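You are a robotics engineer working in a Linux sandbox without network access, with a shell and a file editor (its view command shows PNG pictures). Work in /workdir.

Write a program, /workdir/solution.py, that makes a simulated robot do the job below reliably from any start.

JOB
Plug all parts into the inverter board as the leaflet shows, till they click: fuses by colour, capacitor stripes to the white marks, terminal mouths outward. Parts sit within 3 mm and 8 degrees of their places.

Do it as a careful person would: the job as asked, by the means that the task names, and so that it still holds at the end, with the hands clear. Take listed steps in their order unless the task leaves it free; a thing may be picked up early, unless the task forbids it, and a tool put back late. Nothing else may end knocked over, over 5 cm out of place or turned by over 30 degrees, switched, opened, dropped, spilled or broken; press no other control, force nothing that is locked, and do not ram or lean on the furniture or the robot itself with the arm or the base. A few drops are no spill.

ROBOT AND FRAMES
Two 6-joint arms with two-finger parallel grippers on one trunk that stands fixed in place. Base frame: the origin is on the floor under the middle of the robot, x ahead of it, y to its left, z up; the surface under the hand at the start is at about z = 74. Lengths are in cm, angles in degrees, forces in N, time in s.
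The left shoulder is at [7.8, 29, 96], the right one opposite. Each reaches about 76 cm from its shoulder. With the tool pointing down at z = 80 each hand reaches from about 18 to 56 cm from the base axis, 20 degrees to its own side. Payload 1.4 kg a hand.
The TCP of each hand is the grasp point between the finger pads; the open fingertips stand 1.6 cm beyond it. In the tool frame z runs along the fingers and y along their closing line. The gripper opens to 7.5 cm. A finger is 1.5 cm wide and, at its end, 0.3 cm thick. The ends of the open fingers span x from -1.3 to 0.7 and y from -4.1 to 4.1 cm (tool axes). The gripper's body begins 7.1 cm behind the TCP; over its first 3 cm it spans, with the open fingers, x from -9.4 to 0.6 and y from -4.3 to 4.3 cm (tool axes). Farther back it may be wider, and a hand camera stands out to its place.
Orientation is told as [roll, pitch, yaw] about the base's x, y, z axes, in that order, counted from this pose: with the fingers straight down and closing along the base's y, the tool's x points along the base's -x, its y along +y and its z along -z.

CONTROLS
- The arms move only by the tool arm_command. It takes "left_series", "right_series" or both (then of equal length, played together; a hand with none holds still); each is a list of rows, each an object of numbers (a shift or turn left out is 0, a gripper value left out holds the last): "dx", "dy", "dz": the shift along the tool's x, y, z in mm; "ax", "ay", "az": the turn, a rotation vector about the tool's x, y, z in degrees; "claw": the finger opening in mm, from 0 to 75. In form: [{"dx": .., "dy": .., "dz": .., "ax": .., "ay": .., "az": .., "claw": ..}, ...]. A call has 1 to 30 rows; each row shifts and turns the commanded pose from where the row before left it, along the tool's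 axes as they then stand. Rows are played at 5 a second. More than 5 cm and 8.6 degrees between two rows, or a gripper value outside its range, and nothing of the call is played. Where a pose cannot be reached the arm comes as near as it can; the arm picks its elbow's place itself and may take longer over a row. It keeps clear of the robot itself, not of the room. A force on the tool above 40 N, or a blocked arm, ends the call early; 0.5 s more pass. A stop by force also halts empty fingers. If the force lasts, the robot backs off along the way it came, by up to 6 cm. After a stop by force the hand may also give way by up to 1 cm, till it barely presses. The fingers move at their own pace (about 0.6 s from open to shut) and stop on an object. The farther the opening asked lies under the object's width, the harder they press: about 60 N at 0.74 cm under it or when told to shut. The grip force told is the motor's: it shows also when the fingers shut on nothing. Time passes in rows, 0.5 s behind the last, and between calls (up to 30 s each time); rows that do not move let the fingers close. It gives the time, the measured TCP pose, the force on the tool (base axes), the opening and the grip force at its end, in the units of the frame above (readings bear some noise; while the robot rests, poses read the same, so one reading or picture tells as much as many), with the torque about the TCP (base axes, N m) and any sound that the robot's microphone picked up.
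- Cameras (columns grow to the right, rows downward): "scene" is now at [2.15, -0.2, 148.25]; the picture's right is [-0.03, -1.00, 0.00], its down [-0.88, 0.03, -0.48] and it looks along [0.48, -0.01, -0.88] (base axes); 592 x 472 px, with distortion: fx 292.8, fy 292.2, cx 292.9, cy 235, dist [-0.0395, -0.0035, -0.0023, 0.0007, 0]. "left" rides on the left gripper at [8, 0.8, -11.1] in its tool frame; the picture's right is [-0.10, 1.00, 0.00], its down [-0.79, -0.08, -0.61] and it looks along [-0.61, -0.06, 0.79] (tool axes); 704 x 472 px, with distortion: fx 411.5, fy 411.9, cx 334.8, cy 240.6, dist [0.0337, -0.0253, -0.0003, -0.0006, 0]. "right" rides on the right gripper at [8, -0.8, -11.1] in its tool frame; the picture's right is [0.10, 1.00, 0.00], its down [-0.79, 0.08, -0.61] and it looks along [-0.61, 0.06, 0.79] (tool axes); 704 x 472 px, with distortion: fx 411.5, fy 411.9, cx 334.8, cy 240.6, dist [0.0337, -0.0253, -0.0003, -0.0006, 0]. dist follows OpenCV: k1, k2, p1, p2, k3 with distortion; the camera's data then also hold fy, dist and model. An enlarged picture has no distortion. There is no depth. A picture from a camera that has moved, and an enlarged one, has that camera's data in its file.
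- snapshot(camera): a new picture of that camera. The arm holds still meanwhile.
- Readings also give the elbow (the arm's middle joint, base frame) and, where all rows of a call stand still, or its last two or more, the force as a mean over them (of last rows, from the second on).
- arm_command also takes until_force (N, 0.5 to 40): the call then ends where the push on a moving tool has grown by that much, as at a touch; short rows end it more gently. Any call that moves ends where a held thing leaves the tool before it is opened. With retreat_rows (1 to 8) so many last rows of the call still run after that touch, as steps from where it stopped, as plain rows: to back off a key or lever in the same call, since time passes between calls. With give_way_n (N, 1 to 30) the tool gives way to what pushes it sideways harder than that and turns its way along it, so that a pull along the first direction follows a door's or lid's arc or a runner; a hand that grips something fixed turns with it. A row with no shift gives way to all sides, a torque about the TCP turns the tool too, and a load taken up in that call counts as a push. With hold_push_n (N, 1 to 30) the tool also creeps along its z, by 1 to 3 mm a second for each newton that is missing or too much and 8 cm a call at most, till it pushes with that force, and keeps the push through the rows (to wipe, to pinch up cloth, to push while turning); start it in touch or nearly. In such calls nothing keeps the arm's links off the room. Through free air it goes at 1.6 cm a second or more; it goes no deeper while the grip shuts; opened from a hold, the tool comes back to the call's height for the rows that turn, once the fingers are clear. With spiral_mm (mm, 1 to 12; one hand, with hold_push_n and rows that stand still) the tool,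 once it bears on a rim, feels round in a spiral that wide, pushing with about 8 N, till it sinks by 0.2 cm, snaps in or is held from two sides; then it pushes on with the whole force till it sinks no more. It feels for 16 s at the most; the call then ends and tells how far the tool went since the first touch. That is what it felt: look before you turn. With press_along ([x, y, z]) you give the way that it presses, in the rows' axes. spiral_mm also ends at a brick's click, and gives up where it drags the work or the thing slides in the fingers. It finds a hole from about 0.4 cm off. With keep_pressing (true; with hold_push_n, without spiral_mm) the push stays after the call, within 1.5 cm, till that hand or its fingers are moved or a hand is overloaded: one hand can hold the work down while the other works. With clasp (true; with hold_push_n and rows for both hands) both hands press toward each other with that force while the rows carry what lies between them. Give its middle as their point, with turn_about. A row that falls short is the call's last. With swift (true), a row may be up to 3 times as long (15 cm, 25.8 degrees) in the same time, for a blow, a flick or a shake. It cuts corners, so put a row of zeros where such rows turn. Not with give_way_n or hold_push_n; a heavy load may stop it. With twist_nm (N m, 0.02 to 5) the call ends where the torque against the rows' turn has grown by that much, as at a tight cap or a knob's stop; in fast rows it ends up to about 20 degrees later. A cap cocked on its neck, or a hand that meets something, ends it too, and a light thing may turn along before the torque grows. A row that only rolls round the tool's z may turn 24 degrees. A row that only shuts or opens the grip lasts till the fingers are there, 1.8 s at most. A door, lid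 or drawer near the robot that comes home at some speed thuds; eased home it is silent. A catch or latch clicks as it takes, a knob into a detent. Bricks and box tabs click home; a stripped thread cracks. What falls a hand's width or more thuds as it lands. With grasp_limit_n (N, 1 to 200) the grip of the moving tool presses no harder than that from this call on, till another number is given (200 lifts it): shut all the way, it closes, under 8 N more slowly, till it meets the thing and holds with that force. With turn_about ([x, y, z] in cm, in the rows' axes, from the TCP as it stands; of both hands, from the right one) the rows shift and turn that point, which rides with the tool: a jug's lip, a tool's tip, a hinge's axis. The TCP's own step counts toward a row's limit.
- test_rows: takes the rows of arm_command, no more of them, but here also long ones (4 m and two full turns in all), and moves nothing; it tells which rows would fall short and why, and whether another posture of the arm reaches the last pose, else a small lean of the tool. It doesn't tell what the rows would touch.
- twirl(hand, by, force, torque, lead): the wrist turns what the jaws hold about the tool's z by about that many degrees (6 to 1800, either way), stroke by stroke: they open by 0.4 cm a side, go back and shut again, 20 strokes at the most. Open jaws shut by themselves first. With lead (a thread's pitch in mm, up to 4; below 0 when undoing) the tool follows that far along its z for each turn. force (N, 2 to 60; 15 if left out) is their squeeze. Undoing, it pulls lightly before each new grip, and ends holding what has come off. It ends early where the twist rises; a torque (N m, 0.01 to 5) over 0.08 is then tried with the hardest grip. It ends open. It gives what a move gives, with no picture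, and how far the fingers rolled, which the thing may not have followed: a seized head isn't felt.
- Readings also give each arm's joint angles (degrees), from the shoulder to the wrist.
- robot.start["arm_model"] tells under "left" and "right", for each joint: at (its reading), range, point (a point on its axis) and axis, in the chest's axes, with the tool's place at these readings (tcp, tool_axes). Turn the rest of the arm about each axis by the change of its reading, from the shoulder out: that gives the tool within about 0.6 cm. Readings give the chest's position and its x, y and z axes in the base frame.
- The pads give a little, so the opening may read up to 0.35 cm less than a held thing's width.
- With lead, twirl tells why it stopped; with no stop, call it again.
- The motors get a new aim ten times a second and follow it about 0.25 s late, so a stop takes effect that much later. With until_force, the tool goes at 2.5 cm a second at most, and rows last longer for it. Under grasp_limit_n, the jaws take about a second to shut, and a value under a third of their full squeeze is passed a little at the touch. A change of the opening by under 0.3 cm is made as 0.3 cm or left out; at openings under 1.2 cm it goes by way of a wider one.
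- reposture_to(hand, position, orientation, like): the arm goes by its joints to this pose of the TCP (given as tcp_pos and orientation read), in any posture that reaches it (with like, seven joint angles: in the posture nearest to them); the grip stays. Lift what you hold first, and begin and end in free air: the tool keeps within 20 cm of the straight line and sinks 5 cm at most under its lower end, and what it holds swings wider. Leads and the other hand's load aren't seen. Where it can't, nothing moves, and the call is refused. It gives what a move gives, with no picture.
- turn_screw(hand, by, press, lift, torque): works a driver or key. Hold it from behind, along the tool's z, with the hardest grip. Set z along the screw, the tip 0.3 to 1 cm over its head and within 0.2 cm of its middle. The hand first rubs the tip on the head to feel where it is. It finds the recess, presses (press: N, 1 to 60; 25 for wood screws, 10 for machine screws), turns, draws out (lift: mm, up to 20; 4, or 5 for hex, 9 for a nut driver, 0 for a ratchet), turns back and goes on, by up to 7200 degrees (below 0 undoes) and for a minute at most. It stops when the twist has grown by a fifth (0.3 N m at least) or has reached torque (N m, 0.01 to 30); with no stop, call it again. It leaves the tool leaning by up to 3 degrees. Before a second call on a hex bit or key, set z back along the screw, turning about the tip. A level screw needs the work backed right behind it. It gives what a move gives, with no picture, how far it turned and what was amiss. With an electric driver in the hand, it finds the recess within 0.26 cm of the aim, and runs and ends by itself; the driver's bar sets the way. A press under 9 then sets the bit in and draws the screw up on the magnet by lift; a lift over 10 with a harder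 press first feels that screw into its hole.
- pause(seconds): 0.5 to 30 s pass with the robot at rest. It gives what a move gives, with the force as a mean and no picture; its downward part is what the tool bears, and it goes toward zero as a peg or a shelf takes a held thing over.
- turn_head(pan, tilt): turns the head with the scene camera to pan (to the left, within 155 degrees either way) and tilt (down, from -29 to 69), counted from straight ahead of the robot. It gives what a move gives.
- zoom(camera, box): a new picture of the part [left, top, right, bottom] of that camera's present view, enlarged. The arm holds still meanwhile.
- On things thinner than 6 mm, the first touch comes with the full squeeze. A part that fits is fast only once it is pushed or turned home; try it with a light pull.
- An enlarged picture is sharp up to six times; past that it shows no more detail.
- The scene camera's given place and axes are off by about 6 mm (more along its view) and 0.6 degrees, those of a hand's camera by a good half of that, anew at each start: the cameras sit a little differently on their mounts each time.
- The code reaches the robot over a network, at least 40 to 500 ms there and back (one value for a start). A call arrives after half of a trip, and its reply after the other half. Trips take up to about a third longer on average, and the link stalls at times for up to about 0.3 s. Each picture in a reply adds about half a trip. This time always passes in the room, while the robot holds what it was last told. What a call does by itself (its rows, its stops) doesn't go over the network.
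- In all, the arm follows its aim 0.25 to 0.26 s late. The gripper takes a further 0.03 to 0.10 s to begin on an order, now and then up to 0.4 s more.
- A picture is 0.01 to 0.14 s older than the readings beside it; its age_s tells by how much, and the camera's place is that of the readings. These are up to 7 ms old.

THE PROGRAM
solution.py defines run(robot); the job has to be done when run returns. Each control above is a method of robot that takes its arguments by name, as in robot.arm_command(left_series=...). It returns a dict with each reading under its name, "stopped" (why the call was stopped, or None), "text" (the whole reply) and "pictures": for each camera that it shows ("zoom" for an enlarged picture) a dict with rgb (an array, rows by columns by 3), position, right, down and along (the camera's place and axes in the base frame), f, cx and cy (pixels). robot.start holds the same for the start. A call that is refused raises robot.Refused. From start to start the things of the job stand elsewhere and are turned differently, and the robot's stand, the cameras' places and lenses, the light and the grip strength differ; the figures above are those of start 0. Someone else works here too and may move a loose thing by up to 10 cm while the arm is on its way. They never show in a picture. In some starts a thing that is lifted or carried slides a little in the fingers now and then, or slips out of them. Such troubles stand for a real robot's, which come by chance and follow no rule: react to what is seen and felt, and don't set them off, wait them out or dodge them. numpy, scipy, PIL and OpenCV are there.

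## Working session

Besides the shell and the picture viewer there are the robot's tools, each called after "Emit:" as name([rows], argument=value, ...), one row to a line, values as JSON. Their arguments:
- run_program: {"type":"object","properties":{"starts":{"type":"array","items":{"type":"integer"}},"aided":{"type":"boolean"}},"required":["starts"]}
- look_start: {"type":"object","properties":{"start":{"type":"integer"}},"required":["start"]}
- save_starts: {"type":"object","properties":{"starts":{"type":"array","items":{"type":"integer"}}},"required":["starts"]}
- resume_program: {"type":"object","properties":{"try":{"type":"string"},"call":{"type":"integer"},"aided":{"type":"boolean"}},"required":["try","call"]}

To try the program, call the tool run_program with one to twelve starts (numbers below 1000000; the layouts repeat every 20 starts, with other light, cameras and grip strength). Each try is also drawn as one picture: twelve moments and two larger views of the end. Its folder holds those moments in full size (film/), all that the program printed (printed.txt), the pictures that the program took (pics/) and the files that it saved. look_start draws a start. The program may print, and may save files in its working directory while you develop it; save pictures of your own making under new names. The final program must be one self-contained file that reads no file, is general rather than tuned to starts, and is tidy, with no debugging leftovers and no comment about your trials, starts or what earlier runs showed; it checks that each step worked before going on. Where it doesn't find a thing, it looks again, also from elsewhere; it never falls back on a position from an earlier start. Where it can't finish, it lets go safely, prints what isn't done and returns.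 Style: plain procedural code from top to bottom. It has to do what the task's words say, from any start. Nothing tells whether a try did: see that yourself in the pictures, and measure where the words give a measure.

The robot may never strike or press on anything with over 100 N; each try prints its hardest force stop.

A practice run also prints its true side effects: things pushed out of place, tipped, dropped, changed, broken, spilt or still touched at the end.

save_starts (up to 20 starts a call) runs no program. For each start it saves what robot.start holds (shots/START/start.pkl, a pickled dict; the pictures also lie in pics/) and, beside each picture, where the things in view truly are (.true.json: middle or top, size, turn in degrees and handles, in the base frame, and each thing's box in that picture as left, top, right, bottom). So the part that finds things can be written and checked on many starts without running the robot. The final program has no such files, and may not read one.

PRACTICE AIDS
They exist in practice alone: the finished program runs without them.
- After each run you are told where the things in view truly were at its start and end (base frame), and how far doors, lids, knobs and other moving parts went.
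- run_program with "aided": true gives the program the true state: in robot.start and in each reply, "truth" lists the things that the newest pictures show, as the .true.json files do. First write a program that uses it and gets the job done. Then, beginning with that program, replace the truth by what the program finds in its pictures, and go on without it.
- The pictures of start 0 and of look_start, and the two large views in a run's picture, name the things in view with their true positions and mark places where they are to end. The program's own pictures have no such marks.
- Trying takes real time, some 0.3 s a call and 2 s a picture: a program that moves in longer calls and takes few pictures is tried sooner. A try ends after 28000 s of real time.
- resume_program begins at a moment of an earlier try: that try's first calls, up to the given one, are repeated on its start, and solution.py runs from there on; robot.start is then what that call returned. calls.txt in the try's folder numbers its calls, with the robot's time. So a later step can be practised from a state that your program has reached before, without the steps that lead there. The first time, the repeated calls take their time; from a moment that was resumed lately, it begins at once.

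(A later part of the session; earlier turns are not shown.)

```bash
cd /workdir; cat src/s2_models.py src/s3_vision.py; cat dev/tail.py dev/f1.py dev/lib.py dev/ed.py
```

```text
# ---------------------------------------------------------------- shapes of the things

# The ranges of hue, saturation and value of each colour, in a light in which the bench's wood looks like WOOD.
WOOD = np.array([200, 170, 122], np.float32)
ANY_HUE = (-99, 399)
SHADES = {
    'wood': ((32, 41), (0.31, 0.49), (0.3, 1.3)),
    'foam': ((-38, -9), (0.17, 0.47), (0.5, 1.8)),
    'dark': (ANY_HUE, (0, 0.28), (0, 0.48)),
    'grey': (ANY_HUE, (0, 0.15), (0.4, 1.0)),
    'white': (ANY_HUE, (0, 0.2), (0.7, 2)),
    'blue': ((212, 245), (0.25, 1), (0.15, 2)),
    'red': ((-5, 8), (0.38, 0.8), (0.2, 0.85)),
    'green': ((118, 155), (0.35, 0.9), (0.25, 2)),
    'yellow': ((43, 68), (0.52, 1), (0.55, 2)),
    'orange': ((14, 32), (0.56, 1), (0.6, 2)),
    'copper': ((15, 38), (0.52, 1), (0.1, 0.65)),
}
COLOURS = list(SHADES)


def build(pieces, pitch=0.12):
    """Makes a model for the camera from convex pieces (corners, colour or None, weight of its edges).

    Edge rows: place, direction, the normals of both faces, weight. Skin rows: place, normal, colour, piece.
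    """
    edges, skin, solids = [], [np.zeros((0, 8))], []
    rng = np.random.default_rng(0)
    for k, (corners, colour, weight) in enumerate(pieces):
        hull = ConvexHull(corners)
        normals = hull.equations[:, :3]
        if hull.volume / hull.area > 0.012:
            solids.append(planes(corners))
        for i, c in itertools.product(range(len(normals)), range(3)):
            j = hull.neighbors[i, c]
            a, b = corners[hull.simplices[i, c - 1]], corners[hull.simplices[i, c - 2]]
            if weight and j > i and normals[i] @ normals[j] < 0.9999 and norm(b - a) > 0.06:
                n = max(1, int(norm(b - a) / pitch))
                edges.append(np.c_[a + (np.arange(n)[:, None] + 0.5) / n * (b - a),
                                   np.tile(np.r_[unit(b - a), normals[i], normals[j], weight], (n, 1))])
        if colour:
            faces = corners[hull.simplices]
            area = np.cumsum(norm(np.cross(faces[:, 1] - faces[:, 0], faces[:, 2] - faces[:, 0])) / 2)
            n = int(area[-1] * 10) + 1
            i = np.searchsorted(area, (np.arange(n) + 0.5) / n * area[-1])
            skin.append(np.c_[np.einsum('nk,nkd->nd', rng.dirichlet([1.6] * 3, n), faces[i]), normals[i],
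                              np.tile([COLOURS.index(colour), k], (n, 1))])
    edges, skin = np.vstack(edges), np.vstack(skin)
    for k, piece in enumerate(pieces):
        faces = planes(piece[0])
        edges = edges[(edges[:, :3] @ faces[:, :3].T + faces[:, 3]).max(1) > -0.004]
        skin = skin[((skin[:, :3] @ faces[:, :3].T + faces[:, 3]).max(1) > 0.001) | (skin[:, 7] == k)]
    return SimpleNamespace(edges=edges, skin=skin, solids=solids, corners=np.vstack([p[0] for p in pieces]))


def print_at(z):
    return z - 0.01, z + 0.01


def disc(radius, z, corners=12):
    return rod([(radius, h) for h in print_at(z)], corners)


def sector(radius, z, half):
    return np.vstack([rod([(radius, h) for h in print_at(z)], 9, (180 - half, 180 + half)),
                      [[0, 0, h] for h in print_at(z)]])


def pairs(x, y):
    return sorted({(a * x, b * y) for a in (-1, 1) for b in (-1, 1)})


def pins(places, length):
    return [(rod([(0.055, 0), (0.055, 0.12 - length), (0.02, -length)], 8) + [x, y, 0], None, 1) for x, y in places]


def blades(places, width, length):
    return [(box(width, 0.08, (-length, 0)) + [x, y, 0], None, 1) for x, y in places]


def capacitor_shape():
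    return [(rod([(1.15, 0), (1.256, 0.106), (1.256, 3.894), (1.15, 4)]), 'blue', 1),
            (disc(1.06, 4, 24), 'dark', 1), (sector(1.06, 4.01, 66), 'white', 1),
            (rod([(1.27, 0.07), (1.27, 3.88)], 4, (158, 202)), 'white', 1)] + pins(pairs(0.5, 0), 0.7)


def relay_shape():
    return [(box(2.75, 2.02, (0, 0.54)), 'dark', 1),
            (box(2.73, 1.99, (0.54, 3.27)), 'grey', 1)] + blades(pairs(0.8, 0.5), 0.47, 0.8)


def fuse_shape(colour):
    return [(box(2.85, 0.68, (0, 1.84)), colour, 1),
            (box(2.9, 0.87, (1.84, 2.15)), colour, 1)] + blades(pairs(0.8, 0), 0.77, 1.1)


def driver_shape():
    letters = [box(0.15, 0.63, print_at(2.79)) + [x, 0.01, 0] for x in (-1.555, -0.93, -0.3, 0.515, 1.1)]
    letters += [box((0.59, 0.95), 0.11, print_at(2.79)) + [0, y, 0] for y in (-0.25, 0.02, 0.27)]
    return ([(box(4.34, 1.16, (0.03, 2.77)), 'red', 1)] + [(stroke, 'white', 1) for stroke in letters]
            + blades([(-0.73, 0)], 2.2, 0.73) + blades([(1.45, 0)], 0.68, 0.73))


def terminal_shape():
    ways = (-0.76, 0, 0.76)
    return ([(box(1.56, 2.35, (0, 1.85)), 'green', 1), (box((0.3, 0.78), 2.12, print_at(1.85)), 'dark', 1)]
            + [(box(print_at(0.78), 0.53, (0.47, 1.18)) + [0, y, 0], 'dark', 1) for y in ways]
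            + [(disc(0.24, 1.85) + [-0.2, y, 0], 'grey', 1) for y in ways] + pins([(-0.3, y) for y in ways], 0.83))


def heat_sink_shape():
    fins = [(box(0.18, 2.36, (0.48, 3.38)) + [0.5525 * k, 0, 0], 'grey', 1 if abs(k) == 4 else 0.5)
            for k in range(-4, 5)]
    return [(box(4.6, 2.36, (0, 0.48)), 'grey', 1)] + fins + pins(pairs(1.6, 0), 0.8)


def transformer_shape():
    winding = np.vstack([box(x, y, (0.63, 2.34)) for x, y in ((2.24, 2.29), (2.06, 2.71), (1.64, 2.89))])
    return ([(box(3.6, 1.57, (0.04, 2.94)), 'dark', 1), (winding, 'yellow', 1),
             (box(1.53, 2.14, print_at(2.52)), 'yellow', 1)]
            + [(box(2.44, 2.97, z), 'dark', 1) for z in ((0.28, 0.63), (2.34, 2.52))]
            + [(box(3.39, 0.48, (0, 0.28)) + [0, y, 0], 'dark', 1) for y in (-1.11, 1.11)] + pins(pairs(1.1, 0.8), 0.8))


def choke_shape():
    tube = np.radians([-90, -54, -18, 18, 54, 90])
    ring = rod(zip(1.12 + 0.41 * np.cos(tube), 0.41 * np.sin(tube)), 18)[:, [0, 2, 1]] + [0, 0, 1.95]
    return [(box(3.4, 1.53, (0, 0.39)), 'white', 1), (ring, 'copper', 0.4)] + pins(pairs(1.1, 0), 0.73)


def kind(shape, colour, size, pin, flat=1, ways=2, faces=None):
    """A kind of part. Its frame lies in the middle of the face that sits on the board, z up, x as on the board.

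    size: the body; pin: length of the pins; flat: the axis that points up when it lies; ways: 2 if a half turn about z
    leaves it alike; faces: the boxes within which fingers that close along x or along y find a hold.
    """
    whole = (size[0], size[1], (0, size[2]))
    return SimpleNamespace(model=build(shape), colour=colour, size=np.array(size), pin=pin, flat=flat, ways=ways,
                           faces=[box(*face) for face in faces or (whole, whole)])


KINDS = {
    'choke': kind(choke_shape(), 'copper', (3.4, 1.56, 3.5), 0.73, faces=((3.4, 1.5, (0, 2.3)), (2.4, 1.1, (0.5, 3.4)))),
    'transformer': kind(transformer_shape(), 'yellow', (3.6, 3.0, 2.95), 0.8,
                        faces=((3.6, 1.6, (0, 2.95)), (2.4, 3.0, (0.3, 2.5)))),
    'capacitor': kind(capacitor_shape(), 'blue', (2.5, 2.5, 4.0), 0.7, flat=0, ways=1,
                      faces=((2.5, 1.0, (0, 4)), (1.0, 2.5, (0, 4)))),
    'driver': kind(driver_shape(), 'red', (4.4, 1.16, 2.8), 0.73, ways=1),
    'heat sink': kind(heat_sink_shape(), 'grey', (4.6, 2.4, 3.4), 0.8),
    'relay': kind(relay_shape(), 'grey', (2.78, 2.05, 3.3), 0.8),
    'yellow fuse': kind(fuse_shape('yellow'), 'yellow', (2.9, 0.86, 2.17), 1.1),
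    'green fuse': kind(fuse_shape('green'), 'green', (2.9, 0.86, 2.17), 1.1),
    'orange fuse': kind(fuse_shape('orange'), 'orange', (2.9, 0.86, 2.17), 1.1),
    'terminal': kind(terminal_shape(), 'green', (1.58, 2.38, 1.87), 0.83, flat=0, ways=1),
}

# The leaflet's steps, in order. Places are in the board's frame: x along it toward the terminals, z up from its face.
STEPS = [
    [('choke', (-3.6, -0.2, 0)), ('transformer', (-9.5, -0.2, 0))],
    [('capacitor', (x, 5.2, 0)) for x in (-0.4, -5.2, -10)],
    [('heat sink', (6.5, 5.4, 0)), ('driver', (5, -5, 0.9))],
    [('relay', (x, 0, 1)) for x in (2, 7)],
    [('orange fuse', (-1.4, -4.8, 1.3)), ('green fuse', (-5.8, -4.8, 1.3)), ('yellow fuse', (-10.2, -4.8, 1.3))],
    [('terminal', (11.8, y, 0.9)) for y in (0.2, -4.8)],
]
SOCKETS = {'driver': (4.8, 1.2), 'relay': (3.2, 2.4), 'fuse': (3.4, 1.3), 'terminal': (2.0, 2.6)}
TABLE_Z, FOAM_Z, BOARD_Z = 74., 75.4, 76.2


def board_shape():
    """The board's outline, its sockets and the print round each place."""
    pieces = [box(27, 16, (-0.02, 0)), box(1.46, 13.95, (0, 0.27)) + [13.95, 0, 0],
              box(1.46, 13.95, (0, 0.27)) - [13.95, 0, 0]]
    frames = {'choke': (3.55, 1.76, 1.1, 0), 'transformer': (3.75, 3.15, 1.1, 0.8), 'heat sink': (4.76, 2.57, 1.6, 0)}
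    for name, (x, y, z) in itertools.chain(*STEPS):
        name = name.replace('heat sink', 'heat_sink').split()[-1].replace('_', ' ')
        marks = [box(*SOCKETS[name], (0, z))] if name in SOCKETS else []
        if name in frames:
            w, t, *pitch = frames[name]
            marks += [box(w + 0.13, t + 0.13, print_at(0)), box(w - 0.13, t - 0.13, print_at(0.008))]
            marks += [disc(r, h) + [a, b, 0] for a, b in pairs(*pitch) for r, h in ((0.29, 0.016), (0.11, 0.024))]
        elif name == 'capacitor':
            marks += [sector(1.82, 0, 55), disc(0.29, 0) + [0.5, 0, 0]]
            marks += [disc(0.11, 0.008) + [a, 0, 0] for a in (-0.5, 0.5)]
        elif name == 'fuse':
            marks += [box(3.26, 1.26, print_at(0)) - [0, 1.6, 0]]
            marks += [box(0.84, 0.16, print_at(z)) + [a, 0, 0] for a in (-0.8, 0.8)]
        elif name == 'relay':
            marks += [box(0.52, 0.16, print_at(z)) + [a, b, 0] for a, b in pairs(0.8, 0.5)]
        elif name == 'driver':
            marks += [box(span, 0.2, print_at(z)) for span in ((-1.82, 0.42), (1.08, 1.82))]
        else:
            marks += [disc(0.12, z) + [-0.3, b, 0] for b in (-0.76, 0, 0.76)]
        pieces += [mark + [x, y, 0] for mark in marks]
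    return [(piece, None, 1) for piece in pieces]


BOARD = build(board_shape(), 0.25)
FOAM = build([(box(12.4, 28, (-1.4, 0)), None, 1)], 0.3)

# Sections through a finger in the tool frame, from its tip back: z, the span in x, the span in y from the gap's edge.
FINGER = [(1.5, (-0.73, 0.54), (-0.01, 0.26)), (-1.33, (-2.6, 0.68), (-0.01, 0.63)),
          (-4.0, (-4.2, 0.73), (0.12, 1.72)), (-7.1, (-8.0, 0.7), (0.33, 2.9))]


def finger_pieces(gap):
    cuts = [box(x, y, (z,)) + [0, gap / 2, 0] for z, x, y in FINGER]
    return [np.vstack(pair) * [1, s, 1] for s in (-1, 1) for pair in zip(cuts, cuts[1:])]


def hand_solids(gap):
    """What a hand hides from a camera, in the tool frame."""
    return [planes(p) for p in finger_pieces(gap) + [box((-9.4, 1.1), 11, (-10.3, -6.8)),
                                                     box((-7.6, -1.2), 6.4, (-21, -10.3))]]


def finger_model(gap):
    """The long edges and the tips of the fingers."""
    model = build([(piece, None, 1) for piece in finger_pieces(gap)])
    z, lengthwise = model.edges[:, 2], abs(model.edges[:, 5]) > 0.3
    model.edges = model.edges[(lengthwise & (z > -5.5)) | (z > 1.2)]
    return model


# ---------------------------------------------------------------- fitting shapes to pictures
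# A picture carries its camera's pose in the world ('pose') and the solids that hide things in it ('hiders').

def moved(solids, T, grow=0.):
    back = inv(T)
    return [faces @ back - [0, 0, 0, grow] for faces in solids]


def hidden(points, eye, solids):
    """Which points lie behind one of the convex solids, seen from the eye."""
    if not solids or not len(points):
        return np.zeros(len(points), bool)
    faces = np.vstack(solids).astype(np.float32)
    firsts = np.cumsum([0] + [len(s) for s in solids[:-1]])
    a = faces[:, :3] @ points.T.astype(np.float32) + (faces[:, 3:] + np.float32(0.012))
    b = (faces[:, :3] @ eye + faces[:, 3] + 0.012).astype(np.float32)[:, None]
    t = a / (a - b + np.float32(1e-9))
    enter = np.maximum.reduceat(np.where(a > 0, np.where(b > 0, 2, t), 0), firsts)
    leave = np.minimum.reduceat(np.where(b > 0, t, 1), firsts)
    return (enter < leave).any(0)


def lens(pic, C):
    """Pixels of points given in the camera's frame."""
    depth = np.maximum(C[..., 2], 0.1)
    x, y = C[..., 0] / depth, C[..., 1] / depth
    if 'dist' in pic:
        k1, k2, p1, p2, k3 = pic['dist']
        r = np.minimum(x * x + y * y, 2)
        scale = 1 + r * (k1 + r * (k2 + r * k3))
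        x, y = x * scale + 2 * p1 * x * y + p2 * (r + 2 * x * x), y * scale + p1 * (r + 2 * y * y) + 2 * p2 * x * y
    return np.stack([pic['f'] * x + pic['cx'], pic.get('fy', pic['f']) * y + pic['cy']], -1)


def pixel(pic, points):
    return lens(pic, carry(inv(pic['pose']), points))


def sight(pic, uv):
    """The direction in the world in which a pixel looks."""
    d = np.array([0., 0, 1])
    for _ in range(5):
        d[:2] += (uv - lens(pic, d)) / pic['f']
    return pic['pose'][:3, :3] @ unit(d)


def ground(pic, uv, z):
    """The point at height z that a pixel shows."""
    d = sight(pic, uv)
    return pic['pose'][:3, 3] + d * (z - pic['pose'][2, 3]) / min(d[2], -0.05)


def in_frame(pic, points, rim=3):
    uv = pixel(pic, points)
    return ((uv > rim) & (uv < np.array(pic['rgb'].shape[1::-1]) - 1 - rim)).all(-1)


def unhidden(rows, model, pic, T):
    rows = rows[in_frame(pic, carry(T, rows[:, :3]))]
    eye = carry(inv(T), pic['pose'][:3, 3])
    rows = rows[~hidden(rows[:, :3], eye, model.solids)]
    return rows[~hidden(carry(T, rows[:, :3]), pic['pose'][:3, 3], pic['hiders'])]


def seen_edges(model, pic, T):
    """The outlines and creases of a model at pose T that the picture should show."""
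    rows = model.edges
    view = unit(carry(inv(T), pic['pose'][:3, 3]) - rows[:, :3])
    a, b = (view * rows[:, 6:9]).sum(1), (view * rows[:, 9:12]).sum(1)
    crease = ((rows[:, 6:9] * rows[:, 9:12]).sum(1) < 0.6) & (a > 0.06) & (b > 0.06)
    return unhidden(rows[((a > 0) != (b > 0)) | crease], model, pic, T)


def seen_skin(model, pic, T):
    """Skin rows that the picture should show, with how squarely they face it in the last column."""
    rows = model.skin.copy()
    rows[:, 7] = (unit(carry(inv(T), pic['pose'][:3, 3]) - rows[:, :3]) * rows[:, 3:6]).sum(1)
    return unhidden(rows[rows[:, 7] > 0.15], model, pic, T)


def edge_pixels(pic, T, rows):
    """Camera-frame places, pixels, normals in the picture and weights of edge rows."""
    T = inv(pic['pose']) @ T
    C = carry(T, rows[:, :3])
    uv = lens(pic, C)
    along = lens(pic, C + 0.01 * rows[:, 3:6] @ T[:3, :3].T) - uv
    length = norm(along) + 1e-9
    weight = np.minimum(1, length * C[:, 2] / pic['f'] / 0.007) * rows[:, 12]
    return C, uv, along[:, ::-1] * [-1, 1] / length[:, None], weight


def log_colours(pic):
    if 'log' not in pic:
        pic['log'] = np.log(cv2.GaussianBlur(pic['rgb'].astype(np.float32), (0, 0), 0.7) + 25)
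    return pic['log']


def nearest_edges(pic, uv, normals, reach):
    """How far along each normal the picture has an edge, and how clear that edge is."""
    d = np.arange(-np.ceil(2 * reach) - 2, np.ceil(2 * reach) + 2.1, 0.5)
    places = (uv[:, None] + d[:, None] * normals[:, None]).astype(np.float32)
    aside = (normals[:, None, ::-1] * [1.2, -1.2]).astype(np.float32)
    profile = np.exp(sum(cv2.remap(log_colours(pic), places + s * aside, None, cv2.INTER_LINEAR,
                                   borderMode=cv2.BORDER_REPLICATE) for s in (-1, 0, 1)) / 3)
    slope, d = norm(profile[:, 3:] - profile[:, :-3]) / 1.5, (d[3:] + d[:-3]) / 2
    clear = slope / (slope + 0.025 * (profile[:, 3:] + profile[:, :-3]).mean(2))
    clear[:, 1:-1] *= (slope[:, 1:-1] >= slope[:, :-2]) & (slope[:, 1:-1] > slope[:, 2:])
    k = (clear * np.exp(-0.5 * (d / reach) ** 2))[:, 1:-1].argmax(1) + 1
    i = np.arange(len(k))
    a, b, c = slope[i, k - 1], slope[i, k], slope[i, k + 1]
    return d[k] + 0.25 * np.clip((a - c) / (a - 2 * b + c - 1e-6), -1, 1), clear[i, k] ** 2


def fit(model, pics, T, sigma, prior=None, frame=np.eye(4), reaches=(4, 3, 2, 1.5, 1.2, 1.2)):
    """Moves a model from pose T onto the edges in the pictures.

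    sigma: how far it may stray from the prior pose, as a nudge of the given frame of the model.
    Returns the pose, the information matrix of that nudge and the share of edges that match.
    """
    prior = T if prior is None else prior
    stiffness = np.diag(1 / np.square(sigma))
    for n, reach in enumerate(reaches):
        if n % 2 == 0:
            views = [(pic, rows) for pic in pics for rows in [seen_edges(model, pic, T)] if len(rows) > 9]
        if not views:
            return T, np.zeros((6, 6)), 0.
        table = []
        for pic, rows in views:
            C, uv, normals, weight = edge_pixels(pic, T, rows)
            F = inv(pic['pose']) @ T @ frame
            g = pic['f'] / C[:, 2:] * np.c_[normals, -(normals * C[:, :2]).sum(1) / C[:, 2]]
            table.append(np.column_stack([g @ F[:3, :3], np.radians(np.cross(C - F[:3, 3], g)) @ F[:3, :3],
                                          *nearest_edges(pic, uv, normals, reach), weight]))
        table = np.vstack(table)
        J, (miss, clear, weight) = table[:, :6], table[:, 6:].T
        pull, step = stiffness @ offset(prior @ frame, T @ frame), np.zeros(6)
        for width in (1, 0.6, 0.45, 0.45):
            w = weight * clear / (1 + ((miss - J @ step) / (reach * width)) ** 2) ** 2 * 0.6 / reach ** 2
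            information = J.T @ (J * w[:, None])
            step = np.linalg.solve(information + stiffness, J.T @ (w * miss) - pull)
        T = nudge(T @ frame, step) @ inv(frame)
    return T, information, (weight * clear * np.exp(-0.5 * ((miss - J @ step) / 0.9) ** 2)).sum() / weight.sum()


def edge_field(pic, blur):
    """The direction (as a doubled angle) and clearness of the edges at each pixel."""
    if ('field', blur) not in pic:
        gx, gy = (cv2.Sobel(log_colours(pic), -1, *order, scale=1 / 8) for order in ((1, 0), (0, 1)))
        xx, yy, xy = (gx * gx).sum(2), (gy * gy).sum(2), (gx * gy).sum(2)
        field = np.dstack([xx - yy, 2 * xy]) / (xx + yy + 0.005)[..., None]
        pic['field', blur] = cv2.GaussianBlur(field, (0, 0), blur).reshape(-1, 2) * np.float32(np.hypot(1, blur / 1.2))
    return pic['field', blur]


def shift_grid(radius, step):
    line = np.arange(-(radius // step), radius // step + 1) * step
    grid = np.stack(np.meshgrid(line, line), -1).reshape(-1, 2)
    return grid[norm(grid) <= radius + 0.5].astype(int)


def shifted_pixels(pic, uv, shifts):
    height, width = pic['rgb'].shape[:2]
    u, v = np.rint(uv).astype(int).T[:, :, None]
    return np.clip(v + shifts[:, 1], 0, height - 1) * width + np.clip(u + shifts[:, 0], 0, width - 1)


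def edge_scores(model, pic, T, shifts, blur):
    """How well the model's edges lie on the picture's, for each shift in pixels."""
    rows = seen_edges(model, pic, T)
    if len(rows) < 10:
        return np.zeros(len(shifts))
    _, uv, normals, weight = edge_pixels(pic, T, rows[::len(rows) // 300 + 1])
    field, i = edge_field(pic, blur), shifted_pixels(pic, uv, shifts)
    x, y = normals.T
    return ((weight * (x * x - y * y)) @ field[i, 0] + (weight * 2 * x * y) @ field[i, 1]) / weight.sum()


def swung(pic, T, shift):
    """Pose T, swung about the camera so that it appears shifted by so many pixels."""
    middle, eye = np.array(pic['rgb'].shape[1::-1]) / 2, pic['pose'][:3, 3]
    swing = rot(np.degrees(np.cross(sight(pic, middle), sight(pic, middle + shift))))
    return pose(eye - swing @ eye, swing) @ T


def search(model, pic, guesses, radius, sigma, keep=2):
    """Looks for a large model round several guessed poses and fits the best of them."""
    shifts, found = shift_grid(radius, 4), []
    for T in guesses:
        scores = edge_scores(model, pic, T, shifts, 2.5)
        found.append((scores.max(), swung(pic, T, shifts[scores.argmax()])))
    fits = []
    for _, T in sorted(found, key=lambda f: -f[0])[:keep]:
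        T = fit(model, [pic], T, sigma, reaches=(8, 8, 6, 5, 4, 3))[0]
        fits.append(fit(model, [pic], T, sigma, reaches=(3, 2, 2, 1.5, 1.2, 1.2)))
    return max(fits, key=lambda f: f[2])


# ======== dev only
import pickle, time, builtins, traceback, os
np.set_printoptions(precision=2,suppress=True,linewidth=250)
LOG=[]; _call=call
def fmt(x):
    if isinstance(x,(float,np.floating)): return '%.2f'%x
    if isinstance(x,np.ndarray) and x.ndim==1: return '['+' '.join(('%.2f' if abs(v)<10 else '%.0f')%v for v in x).replace('-0.','-.').replace(' 0.',' .')+']'
    return x
def say(*a):
    with open('out.txt','a') as f: builtins.print('[%d %.0fs]'%(len(LOG),S.now['clock']),*map(fmt,a),file=f)
def forces(h): return 'F=%s'%np.round(S.now[h+'_ft_force']).astype(int)
def yaw_of(T): return round(np.degrees(np.arctan2(*T[1::-1,0 if abs(T[2,0])<.7 else 2])))
def call(name,**k):
    r=_call(name,**k); LOG.append(name)
    if r.get('truth'): S.truth=r['truth']
    s=[l for l in r['text'].split('\n') if not l.startswith(('left_','right_','clock','chest','head pan')) and l.strip() and 'joints allow' not in l]
    if s and name not in('snapshot','zoom'): say('  text:',' | '.join(s)[:400])
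    if name in('arm_command','reposture_to'):
        with open('moves.pkl','ab') as f: pickle.dump((len(LOG),{h:(joints(h),S.aim[h],gap(h),S.now[h+'_ft_force']) for h in HANDS},r['stopped']),f)
    return r
_dress=dress
def dress(pic,camera,skip):
    p=_dress(pic,camera,skip)
    d={k:v for k,v in p.items() if k not in('rgb','like','bare','log','hiders') and type(k)==str}
    pickle.dump((d,{h:(tool(h),gap(h)) for h in HANDS},[(q.name,q.pose,q.hand,q.hold,q.seated) for q in S.parts],getattr(S,'board',None),getattr(S,'truth',None),dict(S.balance),list(S.fixtures)),open('p%04d.pkl'%len(LOG),'wb'))
    return p
def checkpoint():
    d={k:v for k,v in vars(S).items() if k not in('robot','now','lens','parts')}
    d['parts']=[{k:v for k,v in vars(q).items() if k!='kind'} for q in S.parts]
    d['lens']={c:{k:(v[:,:,:0] if k=='rgb' else v) for k,v in p.items() if k not in('like','bare','log') and type(k)==str} for c,p in S.lens.items()}
    d['bench'],d['taken']=np.packbits(S.bench),np.packbits(S.taken); d['clock']=S.now['clock']
    pickle.dump(d,open('c%04d.pkl'%len(LOG),'wb'))
def restore(f):
    d=pickle.load(open(f,'rb')); vars(S).update(d)
    S.parts=[SimpleNamespace(kind=KINDS[q['name']],**q) for q in d['parts']]
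    S.bench,S.taken=(np.unpackbits(d[k]).reshape(380,600)>0 for k in('bench','taken'))
def overlay(pic,items,k=1,gamma=0.8):
    im=cv2.resize((255*(pic['rgb'][:,:,::-1]/255.)**gamma).astype(np.uint8),None,fx=k,fy=k,interpolation=cv2.INTER_CUBIC)
    for model,T in items:
        E=seen_edges(model,pic,T)
        for u,v in (pixel(pic,carry(T,E[:,:3]))+.5)*k-.5: cv2.circle(im,(int(u*16),int(v*16)),10,(0,0,255),-1,cv2.LINE_AA,4)
    return im
def crop(pic,items,point,k=2,size=400):
    im=overlay(pic,items,k); u,v=np.clip(pixel(pic,point)*k-size/2,0,np.array(im.shape[1::-1])-size).astype(int)
    return im[v:v+size,u:u+size]
def show(tag,pic,items,point): cv2.imwrite('o%04d_%s.jpg'%(len(LOG),tag.replace(' ','_')),crop(pic,items,point))
TN={'smoothing capacitor':'capacitor','changeover relay':'relay','blade fuse':'yellow fuse','driver module':'driver','terminal plug':'terminal','heat sink':'heat sink','drive transformer':'transformer','ring choke':'choke'}
def truth_pose(q):
    k=KINDS[TN[q['name']]]; R=rot([0,0,q['yaw']])
    if q['tilt']>40: R=R@(rot([0,-q['tilt'],0]) if k.flat==0 else rot([q['tilt'],0,0]))
    return pose(q['centre'],R)@pose([0,0,-(k.size[2]-k.pin)/2])
_run=run
def run(robot):
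    t0=time.time(); _fill=fill
    def limited(name,target):
        if S.now['clock']>900: return False
        r=_fill(name,target); say('=====',name,r,'real %.0f'%(time.time()-t0)); return r
    globals()['fill']=limited
    try: _run(robot)
    except Exception: say(traceback.format_exc())
import sys,glob,pickle,json,os
sys.path.insert(0,'/workdir/dev')
exec(''.join(open(f).read() for f in sorted(glob.glob('/workdir/src/s*.py'))))
from data import *
np.set_printoptions(precision=2,suppress=True,linewidth=200)
_t=open('/workdir/dev/tail.py').read(); exec(_t[_t.index('def overlay'):])
def named(truth):
    out=[];n=0
    for q in truth:
        if q['name'] in TN:
            name=TN[q['name']]
            if 'fuse' in name: name=('yellow','green','orange')[n]+' fuse'; n+=1
            out.append((name,truth_pose(q)))
    return out
def shot_truth(s):
    d=json.load(open(glob.glob('/workdir/shots/%d/pics/*scene.true.json'%(s%20))[0])); return d if isinstance(d,list) else d['things']
def runpics(d):
    out=[]
    ps=sorted(glob.glob(d+'/p[0-9]*.pkl'),key=lambda f:int(os.path.basename(f)[1:-4]))
    fs=sorted([f for f in glob.glob(d+'/pics/*.png') if not os.path.basename(f).startswith('000_')],key=lambda f:int(os.path.basename(f).split('_')[0]))
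    if len(fs)==len(ps)+1: del fs[3]
    byn={int(os.path.basename(f).split('_')[0]):f for f in fs}
    for f,g in zip(ps,fs):
        n=int(os.path.basename(f)[1:-4]); t=pickle.load(open(f,'rb')); p=t[0]; p['file']=g; p['n']=n; p['tools'],p['parts'],p['board']=t[1:4]; out.append(p)
    return out
def moves(d):
    out={}
    with open(d+'/moves.pkl','rb') as f:
        while True:
            try: n,st,stop=pickle.load(f); out[n]=st
            except EOFError: return out
def pic_at(d,n):
    """Picture of call n with its state restored into S."""
    ps=sorted(glob.glob(d+'/p[0-9]*.pkl')); fs=sorted([f for f in glob.glob(d+'/pics/*.png') if not os.path.basename(f).startswith('000_')],key=lambda f:int(os.path.basename(f).split('_')[0]))
    k=[int(os.path.basename(f)[1:-4]) for f in ps].index(n); t=pickle.load(open(ps[k],'rb')); p=t[0]
    same=[f for f in fs if norm(np.array(json.load(open(f[:-4]+'.json'))['position'])-p['position'])<1e-3 and abs(json.load(open(f[:-4]+'.json'))['f']-p['f'])<.5 and norm(np.array(json.load(open(f[:-4]+'.json'))['along'])-p['along'])<1e-4] if 0 else None
    tt=[i for i,f in enumerate(ps) if True]; uniq=[]; 
    cl=[l.split() for l in open(d+'/calls.txt')]
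    p['file']=None; p['tools'],parts,S.board,_,S.balance,S.fixtures=t[1:7]
    for f in fs:
        j=json.load(open(f[:-4]+'.json'))
        if 'position' in j and norm(np.array(j['position'])-p['position'])<.006 and norm(np.array(j['along'])-p['along'])<2e-3 and abs(j.get('f',j.get('fx',0))-p['f'])<1: p['file']=f; break
    rgb(p); S.parts=[SimpleNamespace(name=a,kind=KINDS[a],pose=T,hand=h,hold=H,seated=s,firm=True,laid=0) for a,T,h,H,s in parts]
    globals()['tool']=lambda h:p['tools'][h][0]; globals()['gap']=lambda h:p['tools'][h][1]
    p['hiders']=hiders(); return p
def sub(f,a,b):
    f='/workdir/src/'+f; import glob; f=glob.glob(f+'*')[0]
    s=open(f).read(); assert s.count(a)==1,(f,a,s.count(a)); open(f,'w').write(s.replace(a,b))
def redef(f,name,new):
    """Replaces a top-level function."""
    import glob,re; f=glob.glob('/workdir/src/'+f+'*')[0]; s=open(f).read()
    m=re.search(r'^def %s\(.*?(?=\n\n\n|\Z)'%name,s,re.S|re.M); assert m,name
    tail='\n' if m.end()==len(s) else ''
    open(f,'w').write(s[:m.start()]+new.strip('\n')+tail+s[m.end():])
```

```bash
cd /workdir; cat src/s7_find.py; ls runs/014_start0 | head -5; grep -n "stopped\|text:" runs/014_start*/out.txt | cut -c1-330 | sed 's/runs.014_//' | awk 'NR%3==0' | head -30
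```

```text
# ---------------------------------------------------------------- recognising parts

def colours_at(pic, points):
    points = points[in_frame(pic, points)]
    u, v = np.rint(pixel(pic, points[~hidden(points, pic['pose'][:3, 3], pic['hiders'])])).astype(int).T
    return pic['rgb'][v, u]


def balance(pics):
    """Sets a camera's white balance on the wood before and behind the board."""
    strips = carry(S.board, box(np.arange(-12, 12, 0.5), (-14, -13, -12, -11, 15, 16, 17), (TABLE_Z - BOARD_Z,)))
    wood = np.median(np.vstack([colours_at(pic, strips) for pic in pics] + [WOOD]), axis=0)
    S.balance[pics[0]['camera']] = WOOD / np.float32(wood)


def likeness(pic):
    """How well each pixel matches each colour, from 0 to 1 (colours by rows by columns)."""
    if 'like' not in pic:
        rgb = cv2.GaussianBlur(pic['rgb'].astype(np.float32), (0, 0), 0.8) * S.balance[pic['camera']] / 255
        hue, saturation, value = cv2.split(cv2.cvtColor(rgb, cv2.COLOR_RGB2HSV))
        channels = ((hue + 60) % 360 - 60, 6), (saturation, 0.09), (value, 0.15)
        pic['like'] = np.array([np.clip(1 - np.max([np.maximum(low - x, x - high) / soft for (x, soft), (low, high)
                                                    in zip(channels, ranges)], axis=0), 0, 1)
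                                for ranges in SHADES.values()])
        pic['like'][1][(pic['rgb'][..., 0] > 248) & (rgb[..., 2] > 1.03 * rgb[..., 1]) & (saturation < 0.4)] = 1  # glare
        pic['bare'] = pic['like'][:2].max(0)
    return pic['like']


def colour_scores(kind, pic, T, shifts):
    """How well the part's colours lie on the picture's and end at its outline, for each shift in pixels."""
    skin = seen_skin(kind.model, pic, T)
    if len(skin) < 8:
        return np.zeros(len(shifts))
    skin = skin[::len(skin) // 160 + 1]
    like, colours = likeness(pic).reshape(len(COLOURS), -1), skin[:, 6].astype(int)
    i = shifted_pixels(pic, pixel(pic, carry(T, skin[:, :3])), shifts)
    sideways = skin[:, 3:6] @ T[2, :3] < 0.5
    inside = np.maximum(like[colours[:, None], i], 0.7 * sideways[:, None] * (1 - pic['bare'].ravel()[i]))
    weight = skin[:, 7] * np.where(sideways, 0.5, 1)
    w, t, h = kind.size
    hull = cv2.convexHull(pixel(pic, carry(T, box(w + 0.4, t + 0.4, (-0.2, h + 0.2)))).astype(np.float32))[:, 0]
    rim = np.vstack([hull + (np.roll(hull, 1, 0) - hull) * share for share in np.arange(0.1, 1, 0.2)])
    i = shifted_pixels(pic, rim, shifts)
    spill = np.maximum(like[COLOURS.index(kind.colour), i], 0.8 - 0.8 * pic['bare'].ravel()[i]).mean(0)
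    return weight @ inside / weight.sum() - 0.7 * spill


def floor_at(point):
    """The height of the bench, a holder or the board under a point."""
    return max([TABLE_Z] + [T[2, 3] + half[2] for T, half, name in S.fixtures if name in ('holder', 'board')
                            and (abs(carry(inv(T), point)[:2]) < half[:2]).all()])


def middle(kind, T):
    return carry(T, [0, 0, kind.size[2] / 2])


def resting_poses(kind, floor):
    """The poses in which a part can rest on a floor at the origin, each with a small bonus if it is a likely one."""
    ups = [(0, 0, 0), (180, 0, 0), (90, 0, 0), (0, -90, 0)] + [(-90, 0, 0), (0, 90, 0)] * (kind.ways == 1)
    ups = [turn(*up) for up in ups]
    if kind is KINDS['capacitor']:
        ups += [turn(y=-90) @ turn(z=roll) for roll in (45, 135, 225, 315)]
    for up in ups:
        stuck = up[2, 2] > 0.9 and abs(floor - FOAM_Z) < 0.1
        T = up @ pose([0, 0, -kind.size[2] / 2])
        height = floor + (kind.size[2] / 2 if stuck else -carry(T, kind.model.corners)[:, 2].min())
        halved = abs(up[2, 2]) > 0.9 and kind.flat == 1
        for yaw in np.arange(-90, 90 if halved else 270, 15):
            yield pose([0, 0, height], S.board[:3, :3] @ rot([0, 0, yaw])) @ T, 0.04 * (stuck or up[2, kind.flat] > 0.9)


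def rate(kind, pic, T, sigma, prior=None, axes=None, reaches=(6, 4, 3, 2, 1.5, 1.2)):
    """Fits a part from pose T. Returns how well it then matches the picture (about 1 at best) and its pose."""
    frame = inv(T) @ pose(middle(kind, T), axes)
    T, _, quality = fit(kind.model, [pic], T, sigma, prior, frame, reaches)
    return quality + 0.5 * colour_scores(kind, pic, T, np.zeros((1, 2), int))[0], T


def unlikely(kind, pic, T):
    """A penalty for a pose in which a part would be sunk into what it rests on, hang above it or be mostly hidden."""
    body = placed(T, part_balls(kind)[:27])
    sunk = -clearance(body, S.fixtures)
    hanging = carry(T, kind.model.corners)[:, 2].min() - floor_at(middle(kind, T))
    unseen = hidden((body[:, :3] + middle(kind, T)) / 2, pic['pose'][:3, 3], pic['hiders']).mean()
    return 0.5 * np.clip(sunk - 0.3, 0, 1) + 0.3 * np.clip(hanging - 0.5, 0, 1) + np.clip(unseen - 0.5, 0, 1)


def locate(kind, pic, point, radius, known=None):
    """Looks for a resting part round a point, first of all as it was known to lie. Returns its match and pose."""
    scale = pic['f'] / norm(pic['pose'][:3, 3] - point)
    step = max(2, round(0.25 * scale))
    shifts, found = shift_grid(radius * scale, step), []
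    uv = pixel(pic, point)

    def slid(T, shift):
        return pose(ground(pic, uv + shift, middle(kind, T)[2]) - middle(kind, T)) @ T

    floors = {round(floor_at(ground(pic, uv, z) + shift), 1) for z in (75, 77) for shift in box(3, 3, (0,))}
    guesses = [[] if known is None else [(known, 0.08)]] + [resting_poses(kind, floor) for floor in floors]
    for T, bonus in itertools.chain(*guesses):
        T = slid(T, 0)
        scores = colour_scores(kind, pic, T, shifts)
        if scores.max() > 0.15:
            scores += edge_scores(kind.model, pic, T, shifts, step / 2)
            T = slid(T, shifts[scores.argmax()])
            found.append((scores.max() + bonus - unlikely(kind, pic, T), bonus, T))
    best = (0, None)
    for _, bonus, T in sorted(found, key=lambda f: -f[0])[:5]:
        score, T = rate(kind, pic, T, [0.6, 0.6, 0.15, 6, 6, 12])
        best = max(best, (score + bonus - unlikely(kind, pic, T), T), key=lambda b: b[0])
    return best


# ---------------------------------------------------------------- surveying the bench
# The plan is a view from above, with x along its rows and y along its columns.

PLAN_STEP = 0.2
PLAN = box(np.arange(12, 88, PLAN_STEP), np.arange(-54, 66, PLAN_STEP), (75.,)).reshape(380, 600, 3)


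def plan_of(pics, layer):
    """One layer of each picture, laid together on the plan; not a number where no picture reaches."""
    plan = np.full(PLAN.shape[:2], np.nan, np.float32)
    for pic in pics:
        likeness(pic)
        seen = in_frame(pic, PLAN, 6) & ((PLAN - pic['pose'][:3, 3]) @ pic['pose'][:3, 2] > 5)
        plan[seen] = cv2.remap(layer(pic), pixel(pic, PLAN).astype(np.float32), None, cv2.INTER_LINEAR)[seen]
    return plan


def shaped(mask, operation, size):
    brush = cv2.getStructuringElement(cv2.MORPH_ELLIPSE, (int(size / PLAN_STEP) | 1,) * 2)
    return cv2.morphologyEx(mask.astype(np.uint8), operation, brush) > 0


def patches(mask, least):
    """The plan's points of each patch of at least so many square cm, the largest first."""
    _, labels, stats, _ = cv2.connectedComponentsWithStats(mask.astype(np.uint8))
    return [PLAN[labels == k] for k in np.argsort(-stats[:, 4]) if k and stats[k, 4] * PLAN_STEP ** 2 > least]


def covered(points):
    """The part of the plan that lies within the outline of these points."""
    cells = np.rint((points[:, :2] - PLAN[0, 0, :2])[:, ::-1] / PLAN_STEP).astype(np.int32)
    return cv2.fillConvexPoly(np.zeros(PLAN.shape[:2], np.uint8), cv2.convexHull(cells), 1) > 0


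def shadow(solid, margin=0.):
    """The part of the plan that a box covers, seen from the scene camera."""
    T, half, _ = solid
    rays = carry(T, box(*(2 * (half + [margin, margin, 0])))) - S.lens['scene']['pose'][:3, 3]
    return covered(S.lens['scene']['pose'][:3, 3] + rays * (PLAN[0, 0, 2] - S.lens['scene']['pose'][2, 3]) / rays[:, 2:])


def rectangle(points, z):
    """The pose and the sides of the smallest rectangle round the points; its y is the longer side."""
    place, sides, angle = cv2.minAreaRect(points[:, :2].astype(np.float32))
    return pose([*place, z], rot([0, 0, angle + 90 * (sides[0] > sides[1])])), sorted(sides)


def map_fixtures(pics):
    """Makes obstacles of the bench, the robot's stand, the board, the holders, the leaflet and other large things."""
    bare = plan_of(pics, lambda pic: pic['bare']) > 0.5
    foam = plan_of(pics, lambda pic: pic['like'][1]) > 0.5
    S.fixtures = [block(np.eye(4), (0, 200), 400, (0, TABLE_Z), name='bench'), STAND,
                  block(S.board, 30.4, 17.8, (-2.2, -0.9), name='base'),
                  block(S.board, 27, 16, (-2.2, 0), name='board')]
    S.fixtures += [block(S.board @ pose([x, 0, 0]), 1.5, 14, (-1, 0.3), name='clamp') for x in (-13.95, 13.95)]
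    S.fixtures += [block(S.board @ pose([x, y, 0]), *SOCKETS[name.split()[-1]], (0, z), name='socket')
                   for name, (x, y, z) in itertools.chain(*STEPS) if z]
    for points in patches(shaped(foam, cv2.MORPH_CLOSE, 2), 150):
        T = fit(FOAM, pics, rectangle(points, FOAM_Z)[0], [1, 1, 0.02, 0.1, 0.1, 3], reaches=(6, 5, 4, 3, 2, 1.5))[0]
        S.fixtures.append(block(T, 12.4, 28, (-1.4, 0), name='holder'))
    lit = plan_of([S.lens['scene']], lambda pic: pic['bare'] * pic['rgb'][..., 0]) * S.balance['scene'][0] > 125
    S.bench = covered(np.vstack(patches(shaped(lit, cv2.MORPH_OPEN, 0.6), 120)))
    S.taken = shadow(S.fixtures[2], 0.15) | shadow(S.fixtures[3])
    large = shaped(shaped(S.bench & ~bare & ~S.taken, cv2.MORPH_CLOSE, 0.6), cv2.MORPH_OPEN, 5.2)
    for points in patches(large, 38):
        outline = cv2.convexHull(points[:, :2].astype(np.float32))[:, 0]
        if outline[:, 0].min() > S.board[0, 3] + 10 and abs(outline[:, 1].mean() - S.board[1, 3]) < 25:
            add_leaflet(outline)
        else:
            T, sides = rectangle(points, TABLE_Z)
            S.fixtures += [block(T, *sides, (0, 2.4), name='thing')] * (sides[1] < 30)
        S.taken |= shaped(covered(points), cv2.MORPH_DILATE, 1)


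def add_leaflet(outline):
    """The leaflet stands on that edge of its patch which faces the robot."""
    ends = np.roll(outline, 1, 0)
    k = ((norm(ends - outline)) * ((outline + ends)[:, 0] / 2 < outline[:, 0].min() + 8)).argmax()
    along = unit(ends[k] - outline[k]) * np.sign(ends[k, 1] - outline[k, 1])
    foot = pose([*outline[k], TABLE_Z], np.c_[[along[1], -along[0], 0], [*along, 0], [0, 0, 1]])
    x, y, _ = carry(inv(foot), np.c_[outline, outline[:, 0]]).T
    S.fixtures.append(block(foot @ pose([0.8, 0, 0]) @ turn(y=10), (0, 14), (y[x < 4].min(), y[x < 4].max()), (0, 29),
                            name='leaflet'))


def spots(pics):
    """Points of the plan where something small lies: neither wood nor foam, or a change on the board."""
    thing = plan_of(pics, lambda pic: np.maximum(1 - pic['bare'], norm(edge_field(pic, 0.5)).reshape(pic['bare'].shape)))
    thing *= S.bench & ~S.taken & ~(shadow(STAND, 0.5) if pics[0]['camera'] == 'scene' else S.taken)
    strength = cv2.GaussianBlur(np.nan_to_num(thing), (0, 0), 0.8 / PLAN_STEP)
    peaks = (strength > 0.45) & (strength == cv2.dilate(strength, np.ones((11, 11))))
    return PLAN[peaks][np.argsort(-strength[peaks])]


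def likely_kinds(pic, point):
    """The names of the kinds whose colours show round a point."""
    patch = point + box(*[np.linspace(-1.5, 1.5, 15)] * 2, (0,))
    u, v = np.rint(pixel(pic, patch[in_frame(pic, patch)])).astype(int).T
    shares = likeness(pic)[:, v, u].sum(1) / len(patch)
    return [name for name, kind in KINDS.items() if shares[COLOURS.index(kind.colour)] > 0.045]
c0063.pkl
c0072.pkl
c0080.pkl
c0082.pkl
c0086.pkl
start0/out.txt:153:[269 680s]   text: heard: snap
start0/out.txt:258:[418 1063s]   text: heard: snap
start1/out.txt:151:[261 658s] TROUBLE the left arm was stopped: stopped in row 3 (left hand): the force on the tool passed its limit at 40 N (the readings are from after the stop); the commanded pose is now the measured one
start1/out.txt:155:[264 663s]   text: stops so far: 1, the hardest at 40 N
start1/out.txt:162:[269 673s]   text: stops so far: 1, the hardest at 40 N
start1/out.txt:169:[274 682s]   text: stops so far: 1, the hardest at 40 N
start1/out.txt:175:[278 697s]   text: stops so far: 1, the hardest at 40 N
start1/out.txt:180:[281 703s]   text: stops so far: 1, the hardest at 40 N
start1/out.txt:188:[286 715s]   text: stops so far: 1, the hardest at 40 N
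start1/out.txt:197:[292 724s]   text: stops so far: 1, the hardest at 40 N
start1/out.txt:202:[295 732s]   text: stops so far: 1, the hardest at 40 N
start1/out.txt:207:[299 740s]   text: stops so far: 1, the hardest at 40 N
start1/out.txt:215:[303 779s]   text: stops so far: 1, the hardest at 40 N
start1/out.txt:218:[306 785s]   text: stops so far: 1, the hardest at 40 N
start1/out.txt:223:[310 804s]   text: stops so far: 1, the hardest at 40 N
start1/out.txt:229:[313 810s]   text: stops so far: 1, the hardest at 40 N
start1/out.txt:234:[316 822s]   text: stops so far: 1, the hardest at 40 N
start1/out.txt:240:[320 830s]   text: stops so far: 1, the hardest at 40 N
start1/out.txt:245:[323 841s]   text: stops so far: 1, the hardest at 40 N
start1/out.txt:251:[327 849s]   text: stops so far: 1, the hardest at 40 N
start1/out.txt:256:[330 861s]   text: stops so far: 1, the hardest at 40 N
start1/out.txt:261:[334 870s]   text: stops so far: 1, the hardest at 40 N
start1/out.txt:267:[337 874s]   text: stops so far: 1, the hardest at 40 N
start1/out.txt:272:[341 889s]   text: stops so far: 1, the hardest at 40 N
start1/out.txt:278:[344 894s]   text: stops so far: 1, the hardest at 40 N
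start1/out.txt:283:[348 908s]   text: stops so far: 1, the hardest at 40 N
start1/out.txt:289:[351 913s]   text: stops so far: 1, the hardest at 40 N
start1/out.txt:294:[355 926s]   text: stops so far: 1, the hardest at 40 N
start1/out.txt:300:[358 931s]   text: stops so far: 1, the hardest at 40 N
start1/out.txt:304:[361 947s]   text: stops so far: 1, the hardest at 40 N
```

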